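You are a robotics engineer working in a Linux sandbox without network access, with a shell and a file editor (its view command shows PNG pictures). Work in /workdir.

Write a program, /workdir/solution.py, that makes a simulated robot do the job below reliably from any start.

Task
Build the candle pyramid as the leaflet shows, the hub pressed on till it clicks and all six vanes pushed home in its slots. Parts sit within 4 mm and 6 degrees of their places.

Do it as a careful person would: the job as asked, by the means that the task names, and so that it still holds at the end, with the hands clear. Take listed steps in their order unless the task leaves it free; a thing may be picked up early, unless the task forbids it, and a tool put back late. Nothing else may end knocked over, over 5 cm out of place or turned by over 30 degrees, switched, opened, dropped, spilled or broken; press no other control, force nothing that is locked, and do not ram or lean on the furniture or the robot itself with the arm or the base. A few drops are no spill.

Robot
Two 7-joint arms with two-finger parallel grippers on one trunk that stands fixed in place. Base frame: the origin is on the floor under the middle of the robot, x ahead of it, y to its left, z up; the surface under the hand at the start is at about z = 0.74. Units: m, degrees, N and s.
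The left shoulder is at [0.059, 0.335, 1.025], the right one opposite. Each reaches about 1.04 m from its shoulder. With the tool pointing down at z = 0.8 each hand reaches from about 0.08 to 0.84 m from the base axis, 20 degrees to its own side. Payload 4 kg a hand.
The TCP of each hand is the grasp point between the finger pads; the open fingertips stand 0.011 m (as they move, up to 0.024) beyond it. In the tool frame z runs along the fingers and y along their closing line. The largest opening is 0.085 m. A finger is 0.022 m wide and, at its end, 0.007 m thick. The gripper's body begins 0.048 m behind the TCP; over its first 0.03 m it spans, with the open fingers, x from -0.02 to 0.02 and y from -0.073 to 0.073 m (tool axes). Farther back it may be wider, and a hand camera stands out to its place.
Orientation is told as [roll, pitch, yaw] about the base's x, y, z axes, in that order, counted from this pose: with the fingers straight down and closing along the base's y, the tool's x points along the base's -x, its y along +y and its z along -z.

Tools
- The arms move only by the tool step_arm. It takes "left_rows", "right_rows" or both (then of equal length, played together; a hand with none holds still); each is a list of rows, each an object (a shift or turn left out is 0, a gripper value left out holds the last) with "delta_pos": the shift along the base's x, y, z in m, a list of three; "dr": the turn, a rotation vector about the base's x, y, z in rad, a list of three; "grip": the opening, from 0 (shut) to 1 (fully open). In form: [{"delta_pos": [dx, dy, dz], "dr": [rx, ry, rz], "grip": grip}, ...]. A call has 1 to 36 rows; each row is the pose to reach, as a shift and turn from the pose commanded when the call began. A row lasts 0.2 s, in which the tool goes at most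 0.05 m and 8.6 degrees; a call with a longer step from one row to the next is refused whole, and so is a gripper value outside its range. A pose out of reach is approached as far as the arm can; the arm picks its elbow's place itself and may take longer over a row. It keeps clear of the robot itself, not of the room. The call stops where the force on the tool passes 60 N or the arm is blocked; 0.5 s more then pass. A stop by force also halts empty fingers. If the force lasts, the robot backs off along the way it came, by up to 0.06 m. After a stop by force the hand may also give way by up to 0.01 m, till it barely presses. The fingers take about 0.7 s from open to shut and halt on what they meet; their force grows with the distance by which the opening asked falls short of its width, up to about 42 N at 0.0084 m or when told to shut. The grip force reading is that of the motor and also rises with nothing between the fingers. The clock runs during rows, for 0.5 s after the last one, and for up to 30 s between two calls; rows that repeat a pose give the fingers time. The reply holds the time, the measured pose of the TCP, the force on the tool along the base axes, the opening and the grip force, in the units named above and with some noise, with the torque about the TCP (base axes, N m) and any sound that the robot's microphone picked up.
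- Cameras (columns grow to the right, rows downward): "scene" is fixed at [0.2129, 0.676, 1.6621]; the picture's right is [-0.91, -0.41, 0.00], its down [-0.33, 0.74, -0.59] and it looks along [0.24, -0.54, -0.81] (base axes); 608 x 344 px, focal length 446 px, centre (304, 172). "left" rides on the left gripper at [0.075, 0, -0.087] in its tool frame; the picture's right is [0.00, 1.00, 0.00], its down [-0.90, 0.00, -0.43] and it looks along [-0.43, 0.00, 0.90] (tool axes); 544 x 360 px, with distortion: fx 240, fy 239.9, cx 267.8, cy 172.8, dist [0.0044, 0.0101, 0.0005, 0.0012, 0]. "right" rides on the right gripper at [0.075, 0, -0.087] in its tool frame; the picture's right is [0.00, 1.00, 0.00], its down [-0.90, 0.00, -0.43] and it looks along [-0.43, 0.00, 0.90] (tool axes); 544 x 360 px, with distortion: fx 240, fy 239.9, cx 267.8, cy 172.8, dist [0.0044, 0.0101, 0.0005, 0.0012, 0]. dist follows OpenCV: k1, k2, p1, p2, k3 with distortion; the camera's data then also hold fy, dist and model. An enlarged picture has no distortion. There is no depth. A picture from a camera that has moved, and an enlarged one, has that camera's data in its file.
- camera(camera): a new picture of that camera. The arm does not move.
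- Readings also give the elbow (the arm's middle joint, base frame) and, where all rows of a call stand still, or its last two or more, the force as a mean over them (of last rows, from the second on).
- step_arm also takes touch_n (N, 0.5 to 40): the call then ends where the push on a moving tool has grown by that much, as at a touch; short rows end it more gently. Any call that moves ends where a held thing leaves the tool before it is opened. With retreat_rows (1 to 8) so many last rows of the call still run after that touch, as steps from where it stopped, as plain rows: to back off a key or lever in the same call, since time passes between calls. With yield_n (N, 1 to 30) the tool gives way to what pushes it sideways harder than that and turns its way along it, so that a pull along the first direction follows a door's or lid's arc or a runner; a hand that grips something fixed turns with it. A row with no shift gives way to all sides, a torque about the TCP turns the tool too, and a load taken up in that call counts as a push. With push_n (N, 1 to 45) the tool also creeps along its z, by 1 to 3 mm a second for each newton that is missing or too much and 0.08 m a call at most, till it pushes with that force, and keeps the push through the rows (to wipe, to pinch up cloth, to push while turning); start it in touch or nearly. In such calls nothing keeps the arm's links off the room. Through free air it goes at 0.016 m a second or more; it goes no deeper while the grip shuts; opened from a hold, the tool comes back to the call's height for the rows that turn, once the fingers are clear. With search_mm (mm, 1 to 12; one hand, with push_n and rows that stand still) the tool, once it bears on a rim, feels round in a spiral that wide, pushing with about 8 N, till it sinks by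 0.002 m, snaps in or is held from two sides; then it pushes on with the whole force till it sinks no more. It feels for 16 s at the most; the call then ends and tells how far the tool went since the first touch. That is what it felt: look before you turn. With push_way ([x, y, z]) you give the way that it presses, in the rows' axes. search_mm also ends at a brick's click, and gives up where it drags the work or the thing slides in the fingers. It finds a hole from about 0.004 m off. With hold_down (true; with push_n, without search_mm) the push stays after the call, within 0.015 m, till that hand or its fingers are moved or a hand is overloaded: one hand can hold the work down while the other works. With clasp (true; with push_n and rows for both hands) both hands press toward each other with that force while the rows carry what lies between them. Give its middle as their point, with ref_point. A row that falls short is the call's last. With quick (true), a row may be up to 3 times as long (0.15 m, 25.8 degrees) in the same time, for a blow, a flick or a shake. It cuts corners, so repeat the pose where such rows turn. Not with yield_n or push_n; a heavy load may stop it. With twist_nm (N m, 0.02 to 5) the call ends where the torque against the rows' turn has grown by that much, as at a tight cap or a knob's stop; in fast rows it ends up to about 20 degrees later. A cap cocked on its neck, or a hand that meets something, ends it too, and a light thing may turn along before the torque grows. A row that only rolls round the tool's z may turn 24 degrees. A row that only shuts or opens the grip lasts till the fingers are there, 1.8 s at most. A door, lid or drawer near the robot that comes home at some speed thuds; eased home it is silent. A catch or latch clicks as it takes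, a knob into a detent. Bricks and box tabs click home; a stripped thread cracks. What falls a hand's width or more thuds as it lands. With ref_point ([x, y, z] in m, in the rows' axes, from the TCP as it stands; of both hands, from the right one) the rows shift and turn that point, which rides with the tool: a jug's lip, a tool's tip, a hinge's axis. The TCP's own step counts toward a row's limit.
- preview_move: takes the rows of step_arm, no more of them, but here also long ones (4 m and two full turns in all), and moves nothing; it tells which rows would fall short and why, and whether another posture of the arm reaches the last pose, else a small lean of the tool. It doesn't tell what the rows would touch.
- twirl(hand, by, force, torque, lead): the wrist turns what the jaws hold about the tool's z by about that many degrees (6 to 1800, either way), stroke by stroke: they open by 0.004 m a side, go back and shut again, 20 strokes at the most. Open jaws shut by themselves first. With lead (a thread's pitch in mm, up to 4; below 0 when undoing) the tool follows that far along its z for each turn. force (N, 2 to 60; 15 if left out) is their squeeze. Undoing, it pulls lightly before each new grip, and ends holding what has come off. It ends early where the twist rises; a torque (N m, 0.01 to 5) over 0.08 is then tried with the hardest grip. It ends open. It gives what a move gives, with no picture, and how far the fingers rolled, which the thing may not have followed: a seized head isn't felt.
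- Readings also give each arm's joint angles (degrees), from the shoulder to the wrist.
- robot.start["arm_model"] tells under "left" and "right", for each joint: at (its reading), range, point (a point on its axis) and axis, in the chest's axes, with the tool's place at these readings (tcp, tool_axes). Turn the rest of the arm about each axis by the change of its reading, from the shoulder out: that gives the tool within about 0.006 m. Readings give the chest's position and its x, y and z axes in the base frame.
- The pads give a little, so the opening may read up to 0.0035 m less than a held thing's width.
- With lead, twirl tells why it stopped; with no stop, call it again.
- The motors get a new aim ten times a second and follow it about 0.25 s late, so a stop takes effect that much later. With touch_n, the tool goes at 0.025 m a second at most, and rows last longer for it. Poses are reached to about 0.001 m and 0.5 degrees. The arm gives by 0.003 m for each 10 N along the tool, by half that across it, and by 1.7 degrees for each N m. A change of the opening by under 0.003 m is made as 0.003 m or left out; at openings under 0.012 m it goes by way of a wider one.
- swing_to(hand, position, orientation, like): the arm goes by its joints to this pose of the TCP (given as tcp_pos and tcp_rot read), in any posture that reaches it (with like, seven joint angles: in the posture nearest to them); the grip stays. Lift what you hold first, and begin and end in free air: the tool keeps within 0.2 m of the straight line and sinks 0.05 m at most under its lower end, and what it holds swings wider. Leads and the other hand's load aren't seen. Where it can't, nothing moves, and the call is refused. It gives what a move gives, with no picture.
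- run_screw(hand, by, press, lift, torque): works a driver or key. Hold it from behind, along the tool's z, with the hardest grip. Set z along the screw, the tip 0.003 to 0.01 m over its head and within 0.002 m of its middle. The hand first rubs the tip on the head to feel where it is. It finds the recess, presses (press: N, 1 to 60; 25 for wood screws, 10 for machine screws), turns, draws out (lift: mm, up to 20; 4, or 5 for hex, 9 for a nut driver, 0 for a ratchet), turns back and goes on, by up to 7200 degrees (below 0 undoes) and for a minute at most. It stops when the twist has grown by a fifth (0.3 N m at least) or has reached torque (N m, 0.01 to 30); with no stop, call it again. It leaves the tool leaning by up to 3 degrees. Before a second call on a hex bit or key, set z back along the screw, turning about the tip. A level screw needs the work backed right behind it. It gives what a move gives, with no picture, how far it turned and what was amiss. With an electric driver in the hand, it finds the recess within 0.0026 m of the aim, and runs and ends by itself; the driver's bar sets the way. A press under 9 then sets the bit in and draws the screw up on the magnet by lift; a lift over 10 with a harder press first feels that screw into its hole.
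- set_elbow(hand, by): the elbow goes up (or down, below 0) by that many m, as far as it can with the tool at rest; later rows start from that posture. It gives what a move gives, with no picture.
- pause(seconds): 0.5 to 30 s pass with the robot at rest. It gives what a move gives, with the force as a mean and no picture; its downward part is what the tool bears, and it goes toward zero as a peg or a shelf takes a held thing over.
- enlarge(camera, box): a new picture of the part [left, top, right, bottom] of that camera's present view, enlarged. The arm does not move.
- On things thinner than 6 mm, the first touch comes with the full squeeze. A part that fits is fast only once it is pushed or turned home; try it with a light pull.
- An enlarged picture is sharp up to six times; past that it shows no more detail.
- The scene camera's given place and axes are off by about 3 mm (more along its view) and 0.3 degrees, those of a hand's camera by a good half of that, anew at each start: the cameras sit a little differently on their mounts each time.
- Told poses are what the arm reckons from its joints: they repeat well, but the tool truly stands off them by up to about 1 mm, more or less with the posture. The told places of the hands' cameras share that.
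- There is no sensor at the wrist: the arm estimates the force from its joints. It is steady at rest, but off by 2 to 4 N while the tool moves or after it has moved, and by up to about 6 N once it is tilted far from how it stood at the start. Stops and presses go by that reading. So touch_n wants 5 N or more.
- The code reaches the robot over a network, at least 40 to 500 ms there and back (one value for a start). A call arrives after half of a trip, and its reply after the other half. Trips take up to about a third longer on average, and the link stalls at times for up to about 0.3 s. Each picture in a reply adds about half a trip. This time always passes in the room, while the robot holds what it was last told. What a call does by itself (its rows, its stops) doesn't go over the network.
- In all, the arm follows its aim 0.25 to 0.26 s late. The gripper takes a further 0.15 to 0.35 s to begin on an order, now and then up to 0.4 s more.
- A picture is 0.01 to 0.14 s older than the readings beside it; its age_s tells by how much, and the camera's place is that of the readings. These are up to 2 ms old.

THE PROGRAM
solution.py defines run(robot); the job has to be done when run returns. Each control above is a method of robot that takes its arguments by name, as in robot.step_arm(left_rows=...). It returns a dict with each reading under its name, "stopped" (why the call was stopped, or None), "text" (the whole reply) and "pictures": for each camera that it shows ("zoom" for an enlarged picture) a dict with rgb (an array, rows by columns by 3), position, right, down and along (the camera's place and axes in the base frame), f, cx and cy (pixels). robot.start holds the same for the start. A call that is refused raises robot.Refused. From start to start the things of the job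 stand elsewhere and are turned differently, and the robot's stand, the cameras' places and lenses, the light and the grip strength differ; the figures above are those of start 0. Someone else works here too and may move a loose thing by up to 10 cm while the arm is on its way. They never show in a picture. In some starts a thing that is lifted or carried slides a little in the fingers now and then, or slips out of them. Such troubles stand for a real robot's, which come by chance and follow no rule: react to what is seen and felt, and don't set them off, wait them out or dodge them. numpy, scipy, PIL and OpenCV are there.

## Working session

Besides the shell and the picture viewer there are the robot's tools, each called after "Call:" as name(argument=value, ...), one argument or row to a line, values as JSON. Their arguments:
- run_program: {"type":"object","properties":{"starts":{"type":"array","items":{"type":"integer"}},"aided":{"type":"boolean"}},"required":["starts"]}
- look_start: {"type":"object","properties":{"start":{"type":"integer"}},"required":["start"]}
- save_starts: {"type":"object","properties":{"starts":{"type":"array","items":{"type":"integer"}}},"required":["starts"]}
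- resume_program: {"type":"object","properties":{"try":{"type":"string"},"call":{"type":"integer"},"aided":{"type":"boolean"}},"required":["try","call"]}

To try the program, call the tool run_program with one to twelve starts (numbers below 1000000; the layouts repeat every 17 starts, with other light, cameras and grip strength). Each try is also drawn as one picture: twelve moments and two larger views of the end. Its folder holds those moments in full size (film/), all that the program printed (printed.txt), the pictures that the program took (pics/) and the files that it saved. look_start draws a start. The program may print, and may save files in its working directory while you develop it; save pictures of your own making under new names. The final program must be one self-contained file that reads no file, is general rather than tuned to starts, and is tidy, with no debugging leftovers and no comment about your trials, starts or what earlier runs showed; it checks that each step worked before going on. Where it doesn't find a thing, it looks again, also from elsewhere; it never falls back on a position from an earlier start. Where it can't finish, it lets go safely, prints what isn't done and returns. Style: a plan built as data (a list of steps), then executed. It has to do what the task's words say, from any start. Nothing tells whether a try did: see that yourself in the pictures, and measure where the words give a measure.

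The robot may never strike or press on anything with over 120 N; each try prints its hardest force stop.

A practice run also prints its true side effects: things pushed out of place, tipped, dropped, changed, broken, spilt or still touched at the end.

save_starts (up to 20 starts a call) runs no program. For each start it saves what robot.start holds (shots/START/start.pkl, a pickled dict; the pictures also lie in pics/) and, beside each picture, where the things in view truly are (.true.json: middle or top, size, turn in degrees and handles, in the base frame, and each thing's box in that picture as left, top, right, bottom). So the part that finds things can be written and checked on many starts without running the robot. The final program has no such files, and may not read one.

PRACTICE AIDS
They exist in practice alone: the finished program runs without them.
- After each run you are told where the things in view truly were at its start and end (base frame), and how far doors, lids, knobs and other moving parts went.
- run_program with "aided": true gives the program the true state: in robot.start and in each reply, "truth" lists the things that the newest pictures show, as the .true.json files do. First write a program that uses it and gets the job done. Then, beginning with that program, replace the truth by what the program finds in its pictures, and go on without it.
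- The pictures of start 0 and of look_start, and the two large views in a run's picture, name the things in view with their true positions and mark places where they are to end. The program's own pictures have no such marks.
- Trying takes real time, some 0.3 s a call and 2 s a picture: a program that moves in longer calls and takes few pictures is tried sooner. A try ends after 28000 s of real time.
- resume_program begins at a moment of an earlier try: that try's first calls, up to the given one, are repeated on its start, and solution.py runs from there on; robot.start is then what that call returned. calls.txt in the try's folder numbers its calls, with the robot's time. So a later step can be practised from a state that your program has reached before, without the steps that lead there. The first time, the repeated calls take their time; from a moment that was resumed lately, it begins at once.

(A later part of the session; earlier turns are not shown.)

```bash
cd /workdir && python3 dev/sm.py 020
```

```text
020_start2 [209 404s c27] vanes  | turn 0.1,-0.6,0°
   [72 136s] tree: the tree is not where it seemed to be | in inspect < fetch < carry_out < work < run < run < <module> < 
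   [101 188s] tree: the tree is not where it seemed to be | in inspect < fetch < carry_out < work < run < run < <module> < 
   [128 242s] tree: the tree is not where it seemed to be | in inspect < fetch < carry_out < work < run < run < <module> < 
   [157 300s] tree: the tree is not where it seemed to be | in inspect < fetch < carry_out < work < run < run < <module> < 
   [194 373s] tree: there is no free way for the tree | in go_to_seat < bring < build_in < carry_out < work < run < run
   [198 382s] tree: the hands find no place to pass the tree on | in hand_over < work < run < run < <module> < _run_code < _run_m
   [205 399s] tree: the turntable is not where it was | in sight < bring < build_in < carry_out < work < run < run < <m
   [207 402s] tree: the right hand finds no way out | in park < recover < _logged_recover < work < run < run < <modul
   [209 404s] tree: the right hand finds no way out | in park < recover < _logged_recover < work < run < run < <modul
020_start3 [445 823s c61] vanes 20.7/28 | turn 0.2,-0.5,0° tree 0.2,1.8,0° skep 0.2,0.8,0° post 0.4,-0.9,0° cros 0.6,-1.3,0° cand 0.8,2.2,2° hub 1.5,-0.6,1°
   [282 508s] touch candle [-0.81  0.73  4.98]
   [362 636s] vane: the hub is not where it was | in sight_vane < start_vane < slot_in < carry_out < work < run <
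   [371 656s] vane: the hub is not where it was | in gauge_rotor < take_knob < slot_in < carry_out < work < run <
   [374 662s] vane: heard: thud
   [385 685s] vane: heard: thud
   [387 686s] vane: the left hand finds no free way | in travel < take_knob < slot_in < carry_out < work < run < run 
   [394 708s] vane: the hub is not where it was | in gauge_rotor < take_knob < slot_in < carry_out < work < run <
   [412 742s] vane: the left hand finds no free way | in travel < take_knob < slot_in < carry_out < work < run < run 
   [419 764s] vane: the hub is not where it was | in gauge_rotor < take_knob < slot_in < carry_out < work < run <
   [435 795s] vane: the left hand finds no free way | in travel < take_knob < slot_in < carry_out < work < run < run 
   [442 816s] vane: the hub is not where it was | in gauge_rotor < take_knob < slot_in < carry_out < work < run <
020_start11 [150 401s c36] vanes  | turn 0.3,0.1,0°
   [71 164s] tree: no grasp of the tree is free | in fetch < carry_out < work < run < run < <module> < _run_code 
   [82 197s] tree: no grasp of the tree is free | in fetch < carry_out < work < run < run < <module> < _run_code 
   [94 231s] tree: no grasp of the tree is free | in fetch < carry_out < work < run < run < <module> < _run_code 
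   [105 264s] tree: no grasp of the tree is free | in fetch < carry_out < work < run < run < <module> < _run_code 
   [117 298s] tree: no grasp of the tree is free | in fetch < carry_out < work < run < run < <module> < _run_code 
   [128 330s] tree: no grasp of the tree is free | in fetch < carry_out < work < run < run < <module> < _run_code 
   [139 363s] tree: no grasp of the tree is free | in fetch < carry_out < work < run < run < <module> < _run_code 
   [149 394s] tree: no grasp of the tree is free | in fetch < carry_out < work < run < run < <module> < _run_code 
020_start12 [221 580s c163] vanes  | turn 0.3,0.2,0°
   [70 141s] tree: the tree is not where it seemed to be | in inspect < fetch < carry_out < work < run < run < <module> < 
   [101 204s] tree: the tree is not where it seemed to be | in inspect < fetch < carry_out < work < run < run < <module> < 
   [131 265s] tree: the tree is not where it seemed to be | in inspect < fetch < carry_out < work < run < run < <module> < 
   [158 317s] tree: the tree is not where it seemed to be | in inspect < fetch < carry_out < work < run < run < <module> < 
   [185 371s] tree: no grasp of the tree is free | in fetch < carry_out < work < run < run < <module> < _run_code 
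   [196 429s] tree: no grasp of the tree is free | in fetch < carry_out < work < run < run < <module> < _run_code 
   [208 488s] tree: no grasp of the tree is free | in fetch < carry_out < work < run < run < <module> < _run_code 
   [219 544s] tree: no grasp of the tree is free | in fetch < carry_out < work < run < run < <module> < _run_code 
020_start13 [163 621s c486] vanes  | turn 0.1,0.0,0°
   [73 164s] tree: no grasp of the tree is free | in fetch < carry_out < work < run < run < <module> < _run_code 
   [86 224s] tree: no grasp of the tree is free | in fetch < carry_out < work < run < run < <module> < _run_code 
   [99 284s] tree: no grasp of the tree is free | in fetch < carry_out < work < run < run < <module> < _run_code 
   [112 345s] tree: no grasp of the tree is free | in fetch < carry_out < work < run < run < <module> < _run_code 
   [125 406s] tree: no grasp of the tree is free | in fetch < carry_out < work < run < run < <module> < _run_code 
   [138 466s] tree: no grasp of the tree is free | in fetch < carry_out < work < run < run < <module> < _run_code 
   [150 526s] tree: no grasp of the tree is free | in fetch < carry_out < work < run < run < <module> < _run_code 
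   [162 586s] tree: no grasp of the tree is free | in fetch < carry_out < work < run < run < <module> < _run_code 
020_start14 [113 231s c20] vanes  | turn 0.3,-0.8,0°
   [82 174s] tree: there is no free way for the tree | in go_to_seat < bring < build_in < carry_out < work < run < run
   [85 179s] tree: the right hand finds no way out | in park < recover < _logged_recover < work < run < run < <modul
   [88 184s] tree: the right hand finds no way out | in park < recover < _logged_recover < work < run < run < <modul
   [91 189s] tree: the right hand finds no way out | in park < recover < _logged_recover < work < run < run < <modul
   [99 204s] tree: there is no free way for the tree | in go_to_seat < bring < build_in < carry_out < work < run < run
   [103 212s] tree: the hands find no place to pass the tree on | in hand_over < work < run < run < <module> < _run_code < _run_m
   [108 221s] tree: there is no free way for the tree | in go_to_seat < bring < build_in < carry_out < work < run < run
   [112 230s] tree: the hands find no place to pass the tree on | in hand_over < work < run < run < <module> < _run_code < _run_m
020_start15 [545 979s c79] vanes -6.4/20 20.9/23 21.3/20 23.5/0 | turn 0.2,-0.2,0° tree 0.2,0.7,0° skep 0.3,0.7,0° post 0.2,-0.8,0° cros 0.6,-1.6,0° cand 0.6,1.4,2° hub 0.5,0.2,0°
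   [71 157s] tree: the tree is not where it seemed to be | in inspect < fetch < carry_out < work < run < run < <module> < 
   [386 754s] vane: heard: thud, thud
   [389 756s] vane: the vane is not in its slot | in sight_vane < push_vane_home < slot_in < carry_out < work < r
   [437 827s] vane: the vane is not seen in the fingers | in find_in_hand < sight_vane < start_vane < slot_in < carry_out
   [476 885s] vane: the vane is not seen in the fingers | in find_in_hand < sight_vane < start_vane < slot_in < carry_out
   [528 957s] vane: step_arm was refused: row 1 steps farther than a row can; nothing moved | in call < step < press < start_vane < slot_in < 
   [533 968s] vane: the right hand finds no way out | in park < recover < _logged_recover < work < run < run < <modul
   [537 972s] vane: swing_to was refused: it found no way there; nothing moved | in call < swing_home < park < recover < _logged_recover < wor
   [541 976s] vane: swing_to was refused: it found no way there; nothing moved | in call < swing_home < park < recover < _logged_recover < wor
   [545 979s] vane: swing_to was refused: it found no way there; nothing moved | in call < swing_home < park < recover < _logged_recover < wor
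020_start16 [196 508s c102] vanes  | turn 0.7,-0.1,0° tree 0.3,0.4,0°
   [70 145s] tree: the tree is not where it seemed to be | in inspect < fetch < carry_out < work < run < run < <module> < 
   [126 262s] skep: no grasp of the skep is free | in fetch < carry_out < work < run < run < <module> < _run_code 
   [137 296s] skep: no grasp of the skep is free | in fetch < carry_out < work < run < run < <module> < _run_code 
   [149 334s] skep: no grasp of the skep is free | in fetch < carry_out < work < run < run < <module> < _run_code 
   [161 373s] skep: no grasp of the skep is free | in fetch < carry_out < work < run < run < <module> < _run_code 
   [172 412s] skep: no grasp of the skep is free | in fetch < carry_out < work < run < run < <module> < _run_code 
   [183 453s] skep: no grasp of the skep is free | in fetch < carry_out < work < run < run < <module> < _run_code 
   [194 491s] skep: no grasp of the skep is free | in fetch < carry_out < work < run < run < <module> < _run_code 
```

```bash
cd /workdir && wc -l src/*.py dev/*.py && cat src/s1_geometry.py src/s2_shapes.py
```

```text
   296 src/s1_geometry.py
   124 src/s2_shapes.py
   224 src/s3_fit.py
   183 src/s4_search.py
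   225 src/s5_arms.py
   257 src/s6_cell.py
   216 src/s7_plan.py
   430 src/s8_job.py
    40 dev/base.py
    11 dev/dbg.py
    15 dev/dbg2.py
    65 dev/e3.py
    27 dev/e4.py
    27 dev/e5.py
    59 dev/fake.py
    17 dev/fake0.py
    39 dev/kin0.py
    40 dev/lib.py
    38 dev/meas.py
     9 dev/o2.py
    10 dev/o3.py
    13 dev/o4.py
     8 dev/o5.py
    25 dev/ov.py
     4 dev/prof.py
    16 dev/r1.py
    22 dev/r2.py
    29 dev/r3.py
    19 dev/r4.py
    35 dev/refine.py
    22 dev/sm.py
    13 dev/t1.py
    13 dev/t10.py
    11 dev/t11.py
     5 dev/t12.py
    47 dev/t2.py
    27 dev/t3.py
     9 dev/t4.py
    32 dev/t5.py
    26 dev/t6.py
    27 dev/t7.py
     7 dev/t8.py
     6 dev/t9.py
   106 dev/wrap.py
     9 dev/x1.py
    41 dev/x2.py
    38 dev/x3.py
    35 dev/x4.py
     7 dev/x5.py
  3004 total
"""Builds the candle pyramid in the order of its leaflet.

Every part has a shape model. Parts are found by colour in the pictures of the hand cameras and
measured by fitting the edges of their models to enlarged pictures. Grasps and arm paths are chosen
against a collision model of all that was seen, and every step is checked by feel and by sight.
Lengths are in metres and angles in degrees, but the shape tables are in millimetres.
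"""
import collections
import itertools

import cv2
import numpy as np
from scipy.spatial.distance import cdist
from scipy.spatial.transform import Rotation

MM = 0.001
TABLE = 0.74
TRAY_TOP = TABLE + 0.015
UP = np.array([0.0, 0.0, 1.0])

cv2.setNumThreads(1)


class Trouble(Exception):
    """Something did not work as it should have."""


class Stuck(Trouble):
    """The part cannot be built in as it is held."""


# ---------------------------------------------------------------- poses (4 x 4 matrices)

def shift(x=0.0, y=0.0, z=0.0):
    pose = np.eye(4)
    pose[:3, 3] = x, y, z
    return pose


def spin(vector):
    """The turn by a rotation vector in radians."""
    pose = np.eye(4)
    pose[:3, :3] = cv2.Rodrigues(np.array(vector, float))[0]
    return pose


def turn(axis, degrees):
    return spin(np.eye(3)["xyz".index(axis)] * np.radians(degrees))


def inverse(pose):
    back = np.eye(4)
    back[:3, :3] = pose[:3, :3].T
    back[:3, 3] = -pose[:3, :3].T @ pose[:3, 3]
    return back


def carry(pose, points):
    return np.asarray(points, float) @ pose[:3, :3].T + pose[:3, 3]


def unit(vectors):
    vectors = np.asarray(vectors, float)
    return vectors / np.maximum(np.linalg.norm(vectors, axis=-1, keepdims=True), 1e-12)


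def length(vector):
    return float(np.linalg.norm(vector))


def angle(a, b):
    return float(np.degrees(np.arccos(np.clip(unit(a) @ unit(b), -1, 1))))


def heading(vector):
    return float(np.degrees(np.arctan2(vector[1], vector[0])))


def wrapped(degrees, period=360.0):
    return (degrees + period / 2) % period - period / 2


def between(a, b):
    """The shift and the rotation vector, in base axes, that lead from pose a to pose b."""
    return b[:3, 3] - a[:3, 3], Rotation.from_matrix(b[:3, :3] @ a[:3, :3].T).as_rotvec()


def moved(pose, by, rotation=(0, 0, 0)):
    """The pose shifted along the base axes and turned about its own origin."""
    result = pose.copy()
    result[:3, :3] = spin(rotation)[:3, :3] @ pose[:3, :3]
    result[:3, 3] += by
    return result


def blend(a, b, share):
    by, rotation = between(a, b)
    return moved(a, by * share, rotation * share)


def aligned(pose, axis):
    """The pose turned the shortest way so that its z lies along the axis."""
    normal = np.cross(pose[:3, 2], axis)
    return moved(pose, 0.0, unit(normal) * np.radians(angle(pose[:3, 2], axis)))


def upright(x, y, z, yaw=0.0):
    return shift(x, y, z) @ turn("z", yaw)


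FINGERS_DOWN = turn("y", 180)


# ---------------------------------------------------------------- solids

def ring(radius, count, first=0.0):
    return [(radius * np.cos(a), radius * np.sin(a)) for a in np.radians(first + np.arange(count) * 360 / count)]


class Lathe:
    """A turned solid about z. The profile lists (z, radius), bores are further circles on it."""

    def __init__(self, colour, profile, at=(0, 0), bores=(), smooth=()):
        self.colour = colour
        self.z, self.r = np.array(profile, float).T * MM
        self.at = np.array([*at, 0.0]) * MM
        self.middle = self.at + [0, 0, (self.z[0] + self.z[-1]) / 2]
        self.reach = float(np.hypot(self.r, self.z - self.middle[2]).max())
        self.outline = np.array([(self.z[0], 0), *zip(self.z, self.r), (self.z[-1], 0)])
        self.run = np.diff(self.outline, axis=0)
        self.normal = unit(self.run[:, ::-1] * [-1, 1])
        bend = np.sum(self.normal[1:] * self.normal[:-1], axis=1)
        self.sharp = (bend < 0.85) & ~np.isin(np.round(self.z / MM, 3), smooth)
        self.bores = np.array(bores, float).reshape(-1, 2) * MM
        self.corners = self.at + [(x, y, z) for z, r in zip(self.z, self.r) for x, y in ring(r, 16)]

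    def edges(self, eye, spacing):
        """Points and tangents of the rims and of the outline as seen from the eye."""
        ex, ey, ez = eye - self.at
        away, toward = max(np.hypot(ex, ey), 1e-6), np.arctan2(ey, ex)
        points, tangents = [], []
        for i, (z, r) in enumerate([*zip(self.z, self.r), *self.bores]):
            phi = toward + np.linspace(0, 2 * np.pi, max(12, int(2 * np.pi * r / spacing)), endpoint=False)
            if i < len(self.z):
                facing = [nz * (ez - z) + nr * (away * np.cos(phi - toward) - r) > 0
                          for nz, nr in self.normal[i:i + 2]]
                phi = phi[facing[0] | facing[1] if self.sharp[i] else facing[0] ^ facing[1]]
            points.append(np.c_[r * np.cos(phi), r * np.sin(phi), np.full(len(phi), z)])
            tangents.append(np.c_[-np.sin(phi), np.cos(phi), np.zeros(len(phi))])
        for (z, r), (dz, dr), (nz, nr) in zip(self.outline, self.run, self.normal):
            cosine = (r - nz / nr * (ez - z)) / away if nr > 1e-6 else 2.0
            if abs(cosine) < 1:
                count = max(1, int(np.hypot(dz, dr) / spacing))
                share = (np.arange(count)[:, None] + 0.5) / count
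                for phi in toward + np.arccos(cosine) * np.array([-1, 1]):
                    out = np.array([np.cos(phi), np.sin(phi), 0])
                    points.append(out * r + UP * z + share * (out * dr + UP * dz))
                    tangents.append(np.tile(unit(out * dr + UP * dz), (count, 1)))
        return np.concatenate(points) + self.at, np.concatenate(tangents)

    def hides(self, points, eye, skin):
        """Which of the points the solid hides from the eye."""
        start, ray = points - self.at, eye - points
        rise = np.where(np.abs(ray[:, 2:]) < 1e-9, 1e-9, ray[:, 2:])
        levels = np.clip(self.z, self.z[0] + 2e-4, self.z[-1] - 2e-4)
        nearest = -np.sum(start[:, :2] * ray[:, :2], axis=1) / np.maximum(np.sum(ray[:, :2] ** 2, axis=1), 1e-12)
        share = np.c_[(levels - 1e-4 - start[:, 2:]) / rise, (levels + 1e-4 - start[:, 2:]) / rise, nearest.clip(0.0021)]
        x, y, z = (start[:, k:k + 1] + share * ray[:, k:k + 1] for k in range(3))
        inside = np.hypot(x, y) < np.interp(z, self.z, self.r, left=-1, right=-1) + skin
        return np.any(inside & (share > 0.002) & (share < 1), axis=1)

    def distance(self, points):
        local = points - self.at
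        z, r = local[:, 2], np.hypot(local[:, 0], local[:, 1])
        offset = np.c_[z, r][:, None] - self.outline[:-1]
        share = np.clip(np.sum(offset * self.run, axis=2) / np.sum(self.run ** 2, axis=1), 0, 1)
        gap = np.sqrt(np.sum((offset - share[..., None] * self.run) ** 2, axis=2).min(axis=1))
        return np.where(r < np.interp(z, self.z, self.r, left=-1, right=-1), -gap, gap)

    def surface(self, spacing):
        """Evenly spread points of the surface with their normals."""
        areas = np.hypot(*self.run.T) * (self.outline[1:, 1] + self.outline[:-1, 1]) * np.pi
        count = max(8, int(areas.sum() / spacing ** 2))
        place = np.interp((np.arange(count) + 0.5) / count, np.r_[0, np.cumsum(areas)] / areas.sum(),
                          np.arange(len(self.outline)))
        piece, phi = place.astype(int), np.arange(count) * np.pi * (3 - np.sqrt(5))
        first, last = self.outline[piece, 1], self.outline[piece + 1, 1]
        r = np.sqrt(first ** 2 + (place - piece) * (last ** 2 - first ** 2))
        z = self.outline[piece, 0] + (place - piece) * self.run[piece, 0]
        out = np.c_[np.cos(phi), np.sin(phi), np.zeros(count)]
        return (self.at + out * r[:, None] + UP * z[:, None],
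                out * self.normal[piece, 1:] + UP * self.normal[piece, :1])


class Prism:
    """A convex polygon, listed anticlockwise, drawn out between two heights in a frame of its own."""

    def __init__(self, colour, polygon, heights, frame=np.eye(4)):
        self.colour = colour
        polygon, (low, high) = np.array(polygon, float) * MM, np.array(heights, float) * MM
        n = len(polygon)
        self.corners = carry(frame, np.r_[np.c_[polygon, np.full(n, low)], np.c_[polygon, np.full(n, high)]])
        side = np.roll(polygon, -1, axis=0) - polygon
        self.normal = np.r_[unit(np.c_[side[:, 1], -side[:, 0], np.zeros(n)]), [-UP, UP]] @ frame[:3, :3].T
        self.level = np.sum(self.normal * self.corners[[*range(n), 0, n]], axis=1)
        self.faces = [[i, (i + 1) % n, (i + 1) % n + n, i + n] for i in range(n)]
        self.faces += [list(range(n)), list(range(n, 2 * n))]
        self.lines = [line for i in range(n) for line in (
            (i, (i + 1) % n, i, n), (i + n, (i + 1) % n + n, i, n + 1), (i, i + n, i, (i - 1) % n))]
        self.middle = (self.corners.min(axis=0) + self.corners.max(axis=0)) / 2
        self.reach = float(np.linalg.norm(self.corners - self.middle, axis=1).max())

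    def edges(self, eye, spacing):
        facing = self.normal @ eye > self.level
        points, tangents = [np.zeros((0, 3))], [np.zeros((0, 3))]
        for a, b, one, other in self.lines:
            sharp = self.normal[one] @ self.normal[other] < 0.5
            if facing[one] != facing[other] or (sharp and facing[one]):
                run = self.corners[b] - self.corners[a]
                count = max(1, int(length(run) / spacing))
                points.append(self.corners[a] + (np.arange(count)[:, None] + 0.5) / count * run)
                tangents.append(np.tile(unit(run), (count, 1)))
        return np.concatenate(points), np.concatenate(tangents)

    def hides(self, points, eye, skin):
        room, rate = self.level + skin - points @ self.normal.T, (eye - points) @ self.normal.T
        share = room / np.where(np.abs(rate) < 1e-12, 1e-12, rate)
        enter = np.where(rate < 0, share, 0.002).max(axis=1)
        return np.maximum(enter, 0.002) < np.minimum(np.where(rate >= 0, share, 1).min(axis=1), 1)

    def distance(self, points):
        return (points @ self.normal.T - self.level).max(axis=1)

    def surface(self, spacing):
        points, normals = [], []
        for face, normal in zip(self.faces, self.normal):
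            for k in range(1, len(face) - 1):
                a, b, c = self.corners[[face[0], face[k], face[k + 1]]]
                count = int(round(length(np.cross(b - a, c - a)) / 2 / spacing ** 2))
                out = np.sqrt((np.arange(count)[:, None] + 0.5) / max(count, 1))
                across = (np.arange(count)[:, None] * 0.618 + 0.5) % 1
                points.append(a + out * (b - a + across * (c - b)))
                normals.append(np.tile(normal, (count, 1)))
        return np.concatenate(points), np.concatenate(normals)


def block(colour, x, y, z, frame=np.eye(4)):
    return Prism(colour, [(x[0], y[0]), (x[1], y[0]), (x[1], y[1]), (x[0], y[1])], z, frame)


class Shape:
    """Solids that make up one thing. Marks are flat figures on it that give edges alone.

    The first `plain` solids hide what lies behind them, but their own edges are left out.
    """

    def __init__(self, solids, marks=(), plain=0):
        self.solids, self.marks, self.plain = solids, marks, plain
        self.corners = np.concatenate([solid.corners for solid in solids])
        self.middle = (self.corners.min(axis=0) + self.corners.max(axis=0)) / 2
        self.reach = float(np.linalg.norm(self.corners - self.middle, axis=1).max())
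        self.samples = {}

    def edges(self, eye, spacing):
        """The points and tangents of the edges that the thing itself leaves in view."""
        found = [(*solid.edges(eye, spacing), solid) for solid in (*self.solids[self.plain:], *self.marks)]
        points, tangents = (np.concatenate([part[k] for part in found]) for k in range(2))
        inward = np.concatenate([np.sign(part[2].middle[2] - part[0][:, 2]) for part in found])
        owner = np.concatenate([np.full(len(part[0]), i) for i, part in enumerate(found, self.plain)])
        seen = ~self.hides(points, eye, -2e-4)
        for i, solid in enumerate(self.solids if len(self.solids) > 1 else ()):
            check = seen & (owner != i) & (owner < len(self.solids))
            seen[check] = solid.distance(points[check] + 4e-4 * inward[check, None] * UP) > -1e-4
        return points[seen], tangents[seen]

    def hides(self, points, eye, skin):
        hidden, sight = np.zeros(len(points), bool), unit(points - eye)
        for solid in self.solids:
            offset = solid.middle - eye
            near = ~hidden & (offset @ offset - (sight @ offset) ** 2 < (solid.reach + abs(skin)) ** 2)
            if near.any():
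                hidden[near] = solid.hides(points[near], eye, skin)
        return hidden

    def distance(self, points):
        return np.min([solid.distance(points) for solid in self.solids], axis=0)

    def surface(self, spacing):
        """Points, normals and colours of the outer surface."""
        if spacing not in self.samples:
            found = [(*solid.surface(spacing), solid.colour) for solid in self.solids]
            points, normals = (np.concatenate([part[k] for part in found]) for k in range(2))
            colours = np.concatenate([np.full(len(part[0]), part[2], dtype=object) for part in found])
            outer = self.distance(points + 2e-4 * normals) > 0
            self.samples[spacing] = points[outer], normals[outer], colours[outer]
        return self.samples[spacing]


# ---------------------------------------------------------------- the parts of the kit

def mirrored(half):
    return [(x, -y) for x, y in half] + half[::-1]


def socket(colour, low, high, radius, mouth, at):
    return Lathe(colour, [(low, radius), (high, radius)], at, bores=[(high, mouth)])


def slot_frame(index):
    """A slot of the hub: x points out of it and y along its slanted width."""
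    return turn("z", 60 * index) @ shift(HUB_RADIUS * MM, 0, SLOT_HEIGHT * MM) @ turn("x", SLOT_SLANT)


def vane_solids(frame=np.eye(4)):
    """A vane from the tip of its tang on along x."""
    return [Prism("veneer", mirrored(half), (-1.75, 1.75), frame) for half in (
        [(21.3, 11), (96.3, 23.9), (104, 17.9), (VANE_LENGTH, 8)], [(0, 2.9), (3.2, 5.1), (22.3, 5.1)])]


BASE_TOP, BEARING_TOP, POST_SOCKET_TOP, CUP_TOP = 16.0, 36.0, 30.0, 34.0
POST_CIRCLE, CUP_CIRCLE, FIGURE_CIRCLE = 68.0, 89.0, 30.0
DISC_LOW, DISC_TOP, FIGURE_SOCKET_TOP, SHAFT_TOP = 18.0, 24.0, 34.0, 208.5
HUB_RADIUS, HUB_TOP, KNOB_TOP, SLOT_HEIGHT, SLOT_SLANT = 31.0, 22.2, 48.5, 11.8, 45.0
PEG, TENON, SLOT_DEPTH, POST_LENGTH, VANE_LENGTH, CROSS_TOP = 9.0, 12.0, 18.0, 176.0, 107.0, 11.0
POST_ROW, VANE_RACKS = (-96, -32, 32, 96), list(itertools.product((-31, -156), (-97, -144, -191)))
SKEP_COILS = (15, 15, 14.8, 14.4, 13.8, 12.8, 11.3, 8.8)
POST_END = [(0, 2.2), (3, 4), (TENON, 4), (TENON, 8.5), (26, 8.5), (29, 6.2), (36, 8.5), (40, 8.5), (47, 7)]

SHAPES = {
    "base": Shape(
        [Lathe("wood", [(0, 110), (BASE_TOP - 3, 110), (BASE_TOP, 108.4)]),
         socket("brass", BASE_TOP, BEARING_TOP, 11, 4.3, (0, 0))]
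        + [socket("beech", BASE_TOP, POST_SOCKET_TOP, 11.5, 5.5, at) for at in ring(POST_CIRCLE, 4)]
        + [Lathe("brass", [(BASE_TOP, 15.6), (BASE_TOP + 2, 15.6), (BASE_TOP + 2, 10.2), (CUP_TOP, 10.2)], at,
                 bores=[(CUP_TOP, 8.3)]) for at in ring(CUP_CIRCLE, 4, 45)]),
    "turntable": Shape(
        [Lathe("fir", [(DISC_LOW, 49.7), (DISC_TOP, 49.7)]),
         Lathe("steel", [(0, 1.6), (2, 2.95), (SHAFT_TOP - 2, 2.95), (SHAFT_TOP, 1.6)])]
        + [socket("fir", DISC_TOP, FIGURE_SOCKET_TOP, 11, 4.25, at) for at in ring(FIGURE_CIRCLE, 2)]),
    "tree": Shape(
        [Lathe("leaf", [(33, 7), (40, 14), (49, 16), (59, 13), (65, 4)], smooth=(40, 49, 59, 65)),
         Lathe("bark", [(PEG, 7), (33, 7)]),
         Lathe("beech", [(0, 2), (1.5, 3), (PEG, 3)])]),
    "skep": Shape(
        [Lathe("straw", [(PEG + 4.375 * (k + half), radius * share) for k, radius in enumerate(SKEP_COILS)
                         for half, share in ((0, 1), (0.5, 0.92))][:-2] + [(39.6, 8.8), (44, 4)]),
         Lathe("beech", [(0, 2), (1.5, 3), (PEG, 3)])]),
    "post": Shape([Lathe("beech", POST_END + [(POST_LENGTH - z, r) for z, r in POST_END[::-1]])]),
    "candle": Shape([Lathe("wax", [(0, 5.7), (1.7, 7), (63, 7), (70, 2.5)], smooth=(63,))]),
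    "cross": Shape(
        [block("red", (-59, 59), (-8, 8), (0, CROSS_TOP), turn("z", yaw)) for yaw in (0, 90)]
        + [Lathe("red", [(0, 15), (CROSS_TOP, 15)], bores=[(CROSS_TOP, 6), (0, 6)])]
        + [Lathe("red", [(0, 11.5), (CROSS_TOP, 11.5)], at, bores=[(CROSS_TOP, 6.2), (0, 6.2)])
           for at in ring(POST_CIRCLE, 4)]),
    "hub": Shape(
        [Lathe("maple", [(0, HUB_RADIUS - 1), (1, HUB_RADIUS), (HUB_TOP - 1, HUB_RADIUS), (HUB_TOP, HUB_RADIUS - 1)],
               bores=[(0, 4.3)], smooth=(0, HUB_TOP)),
         Lathe("red", [(HUB_TOP, 8.9), (38, 8.9), (44.3, 5.8), (KNOB_TOP, 1.1)], smooth=(38, 44.3, KNOB_TOP))],
        [block("slot", (-0.2, -0.1), (-5, 5), (-1.4, 1.4), shift(z=1.2 * MM) @ slot_frame(k)) for k in range(6)]),
    "vane": Shape(vane_solids()),
    "post tray": Shape(
        [block("wood", (-135, 135), (-130, 167), (-15, 0))]
        + [Lathe("wood", [(0, radius), (height, radius)], (x, y)) for x, y, radius, height in
           [(x, 0, 11.5, 13) for x in POST_ROW] + [(x, -85, 12, 9) for x in POST_ROW]
           + [(-71, 104, 16.5, 17), (29, 104, 10, 10), (99, 104, 10, 10)]]),
    "vane tray": Shape(
        [block("wood", (-175, 92), (-210, 88), (-15, 0))]
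        + [block("wood", (x - 3.5, x + 3.5), (-14, 14), (0, 10)) for x in (-35, 35)]
        + [block("wood", (x + 24, x + 94), (y + side - 2.5, y + side + 2.5), (0, 9))
           for x, y in VANE_RACKS for side in (-4.5, 4.5)]),
    "leaflet": Shape([Prism("paper", [(0, 0), (200, 0), (148.5, 257)], (-210, 210), turn("x", 90))]),
}

# The leaflet is told by its white margin and the table round it.
LEAFLET_FACE = turn("y", -60)
LEAFLET_MARGIN = Shape(
    [block("paper", (0, 20), (-210, 210), (0, 0.1), LEAFLET_FACE), block("table", (-25, 0), (-235, 235), (0, 0.1))]
    + [block("paper", (20, 200), y, (0, 0.1), LEAFLET_FACE) for y in ((-210, -190), (190, 210))]
    + [block("table", (0, 120), y, (0, 0.1), LEAFLET_FACE) for y in ((-235, -210), (210, 235))])

# What each tray keeps, and where.
KEPT = {
    "post tray": [("post", shift(x * MM, 0, MM)) for x in POST_ROW]
    + [("candle", shift(x * MM, -85 * MM, 0)) for x in POST_ROW],
    "vane tray": [("cross", shift(0, 0, 10 * MM))]
    + [("vane", shift(x * MM, y * MM, 7.5 * MM) @ turn("y", -9.8) @ turn("x", 90)) for x, y in VANE_RACKS],
}

# The tilts about y at which a loose part comes to rest.
RESTS = {"turntable": (0, 18, 36, 105), "tree": (0, 78), "skep": (0, 98), "post": (0, 90), "candle": (0, 90),
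         "cross": (0,), "hub": (0, 90, 135), "vane": (0,)}

# Round parts whose sockets or slots show how they are turned, and after how many degrees these repeat.
TURNS = {kind: (Shape(SHAPES[kind].solids, SHAPES[kind].marks, plain=2), period)
         for kind, period in (("turntable", 180), ("hub", 60))}


# ---------------------------------------------------------------- the hand, in the tool's frame

WIDEST = 0.085


def fingertip(opening):
    """How far the fingertips stand beyond the TCP."""
    return np.sqrt(0.0575 ** 2 - (opening / 2 - 0.0057) ** 2) - 0.033


def hand_shape(opening):
    """The fingers and the palm, as far as the hand's own camera sees them."""
    y, z = opening / 2 / MM, fingertip(opening) / MM
    sides = [[(y, z - 38), (y + 7, z - 38), (y + 7, z), (y, z)],
             [(y + 7, z - 38), (y + 14, z - 38), (y + 14, z - 8), (y + 7, z - 4)],
             [(7, -78), (20, -84), (y + 13, z - 52), (y + 13, z - 38), (y + 1, z - 38)],
             [(25, -88), (66, -88), (y + 32, z - 52), (y + 13, z - 38), (y + 8, z - 50)]]
    side_view = turn("z", 90) @ turn("x", 90)
    solids = [block("hand", (-32, 32), (-40, 40), (-140, -70)), block("hand", (-21, 21), (-18, 18), (-70, -56))]
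    for yaw in (0, 180):
        for polygon, half in zip(sides, (11, 8, 20, 14)):
            solids.append(Prism("hand", polygon, (-half, half), turn("z", yaw) @ side_view))
    return Shape(solids)
```

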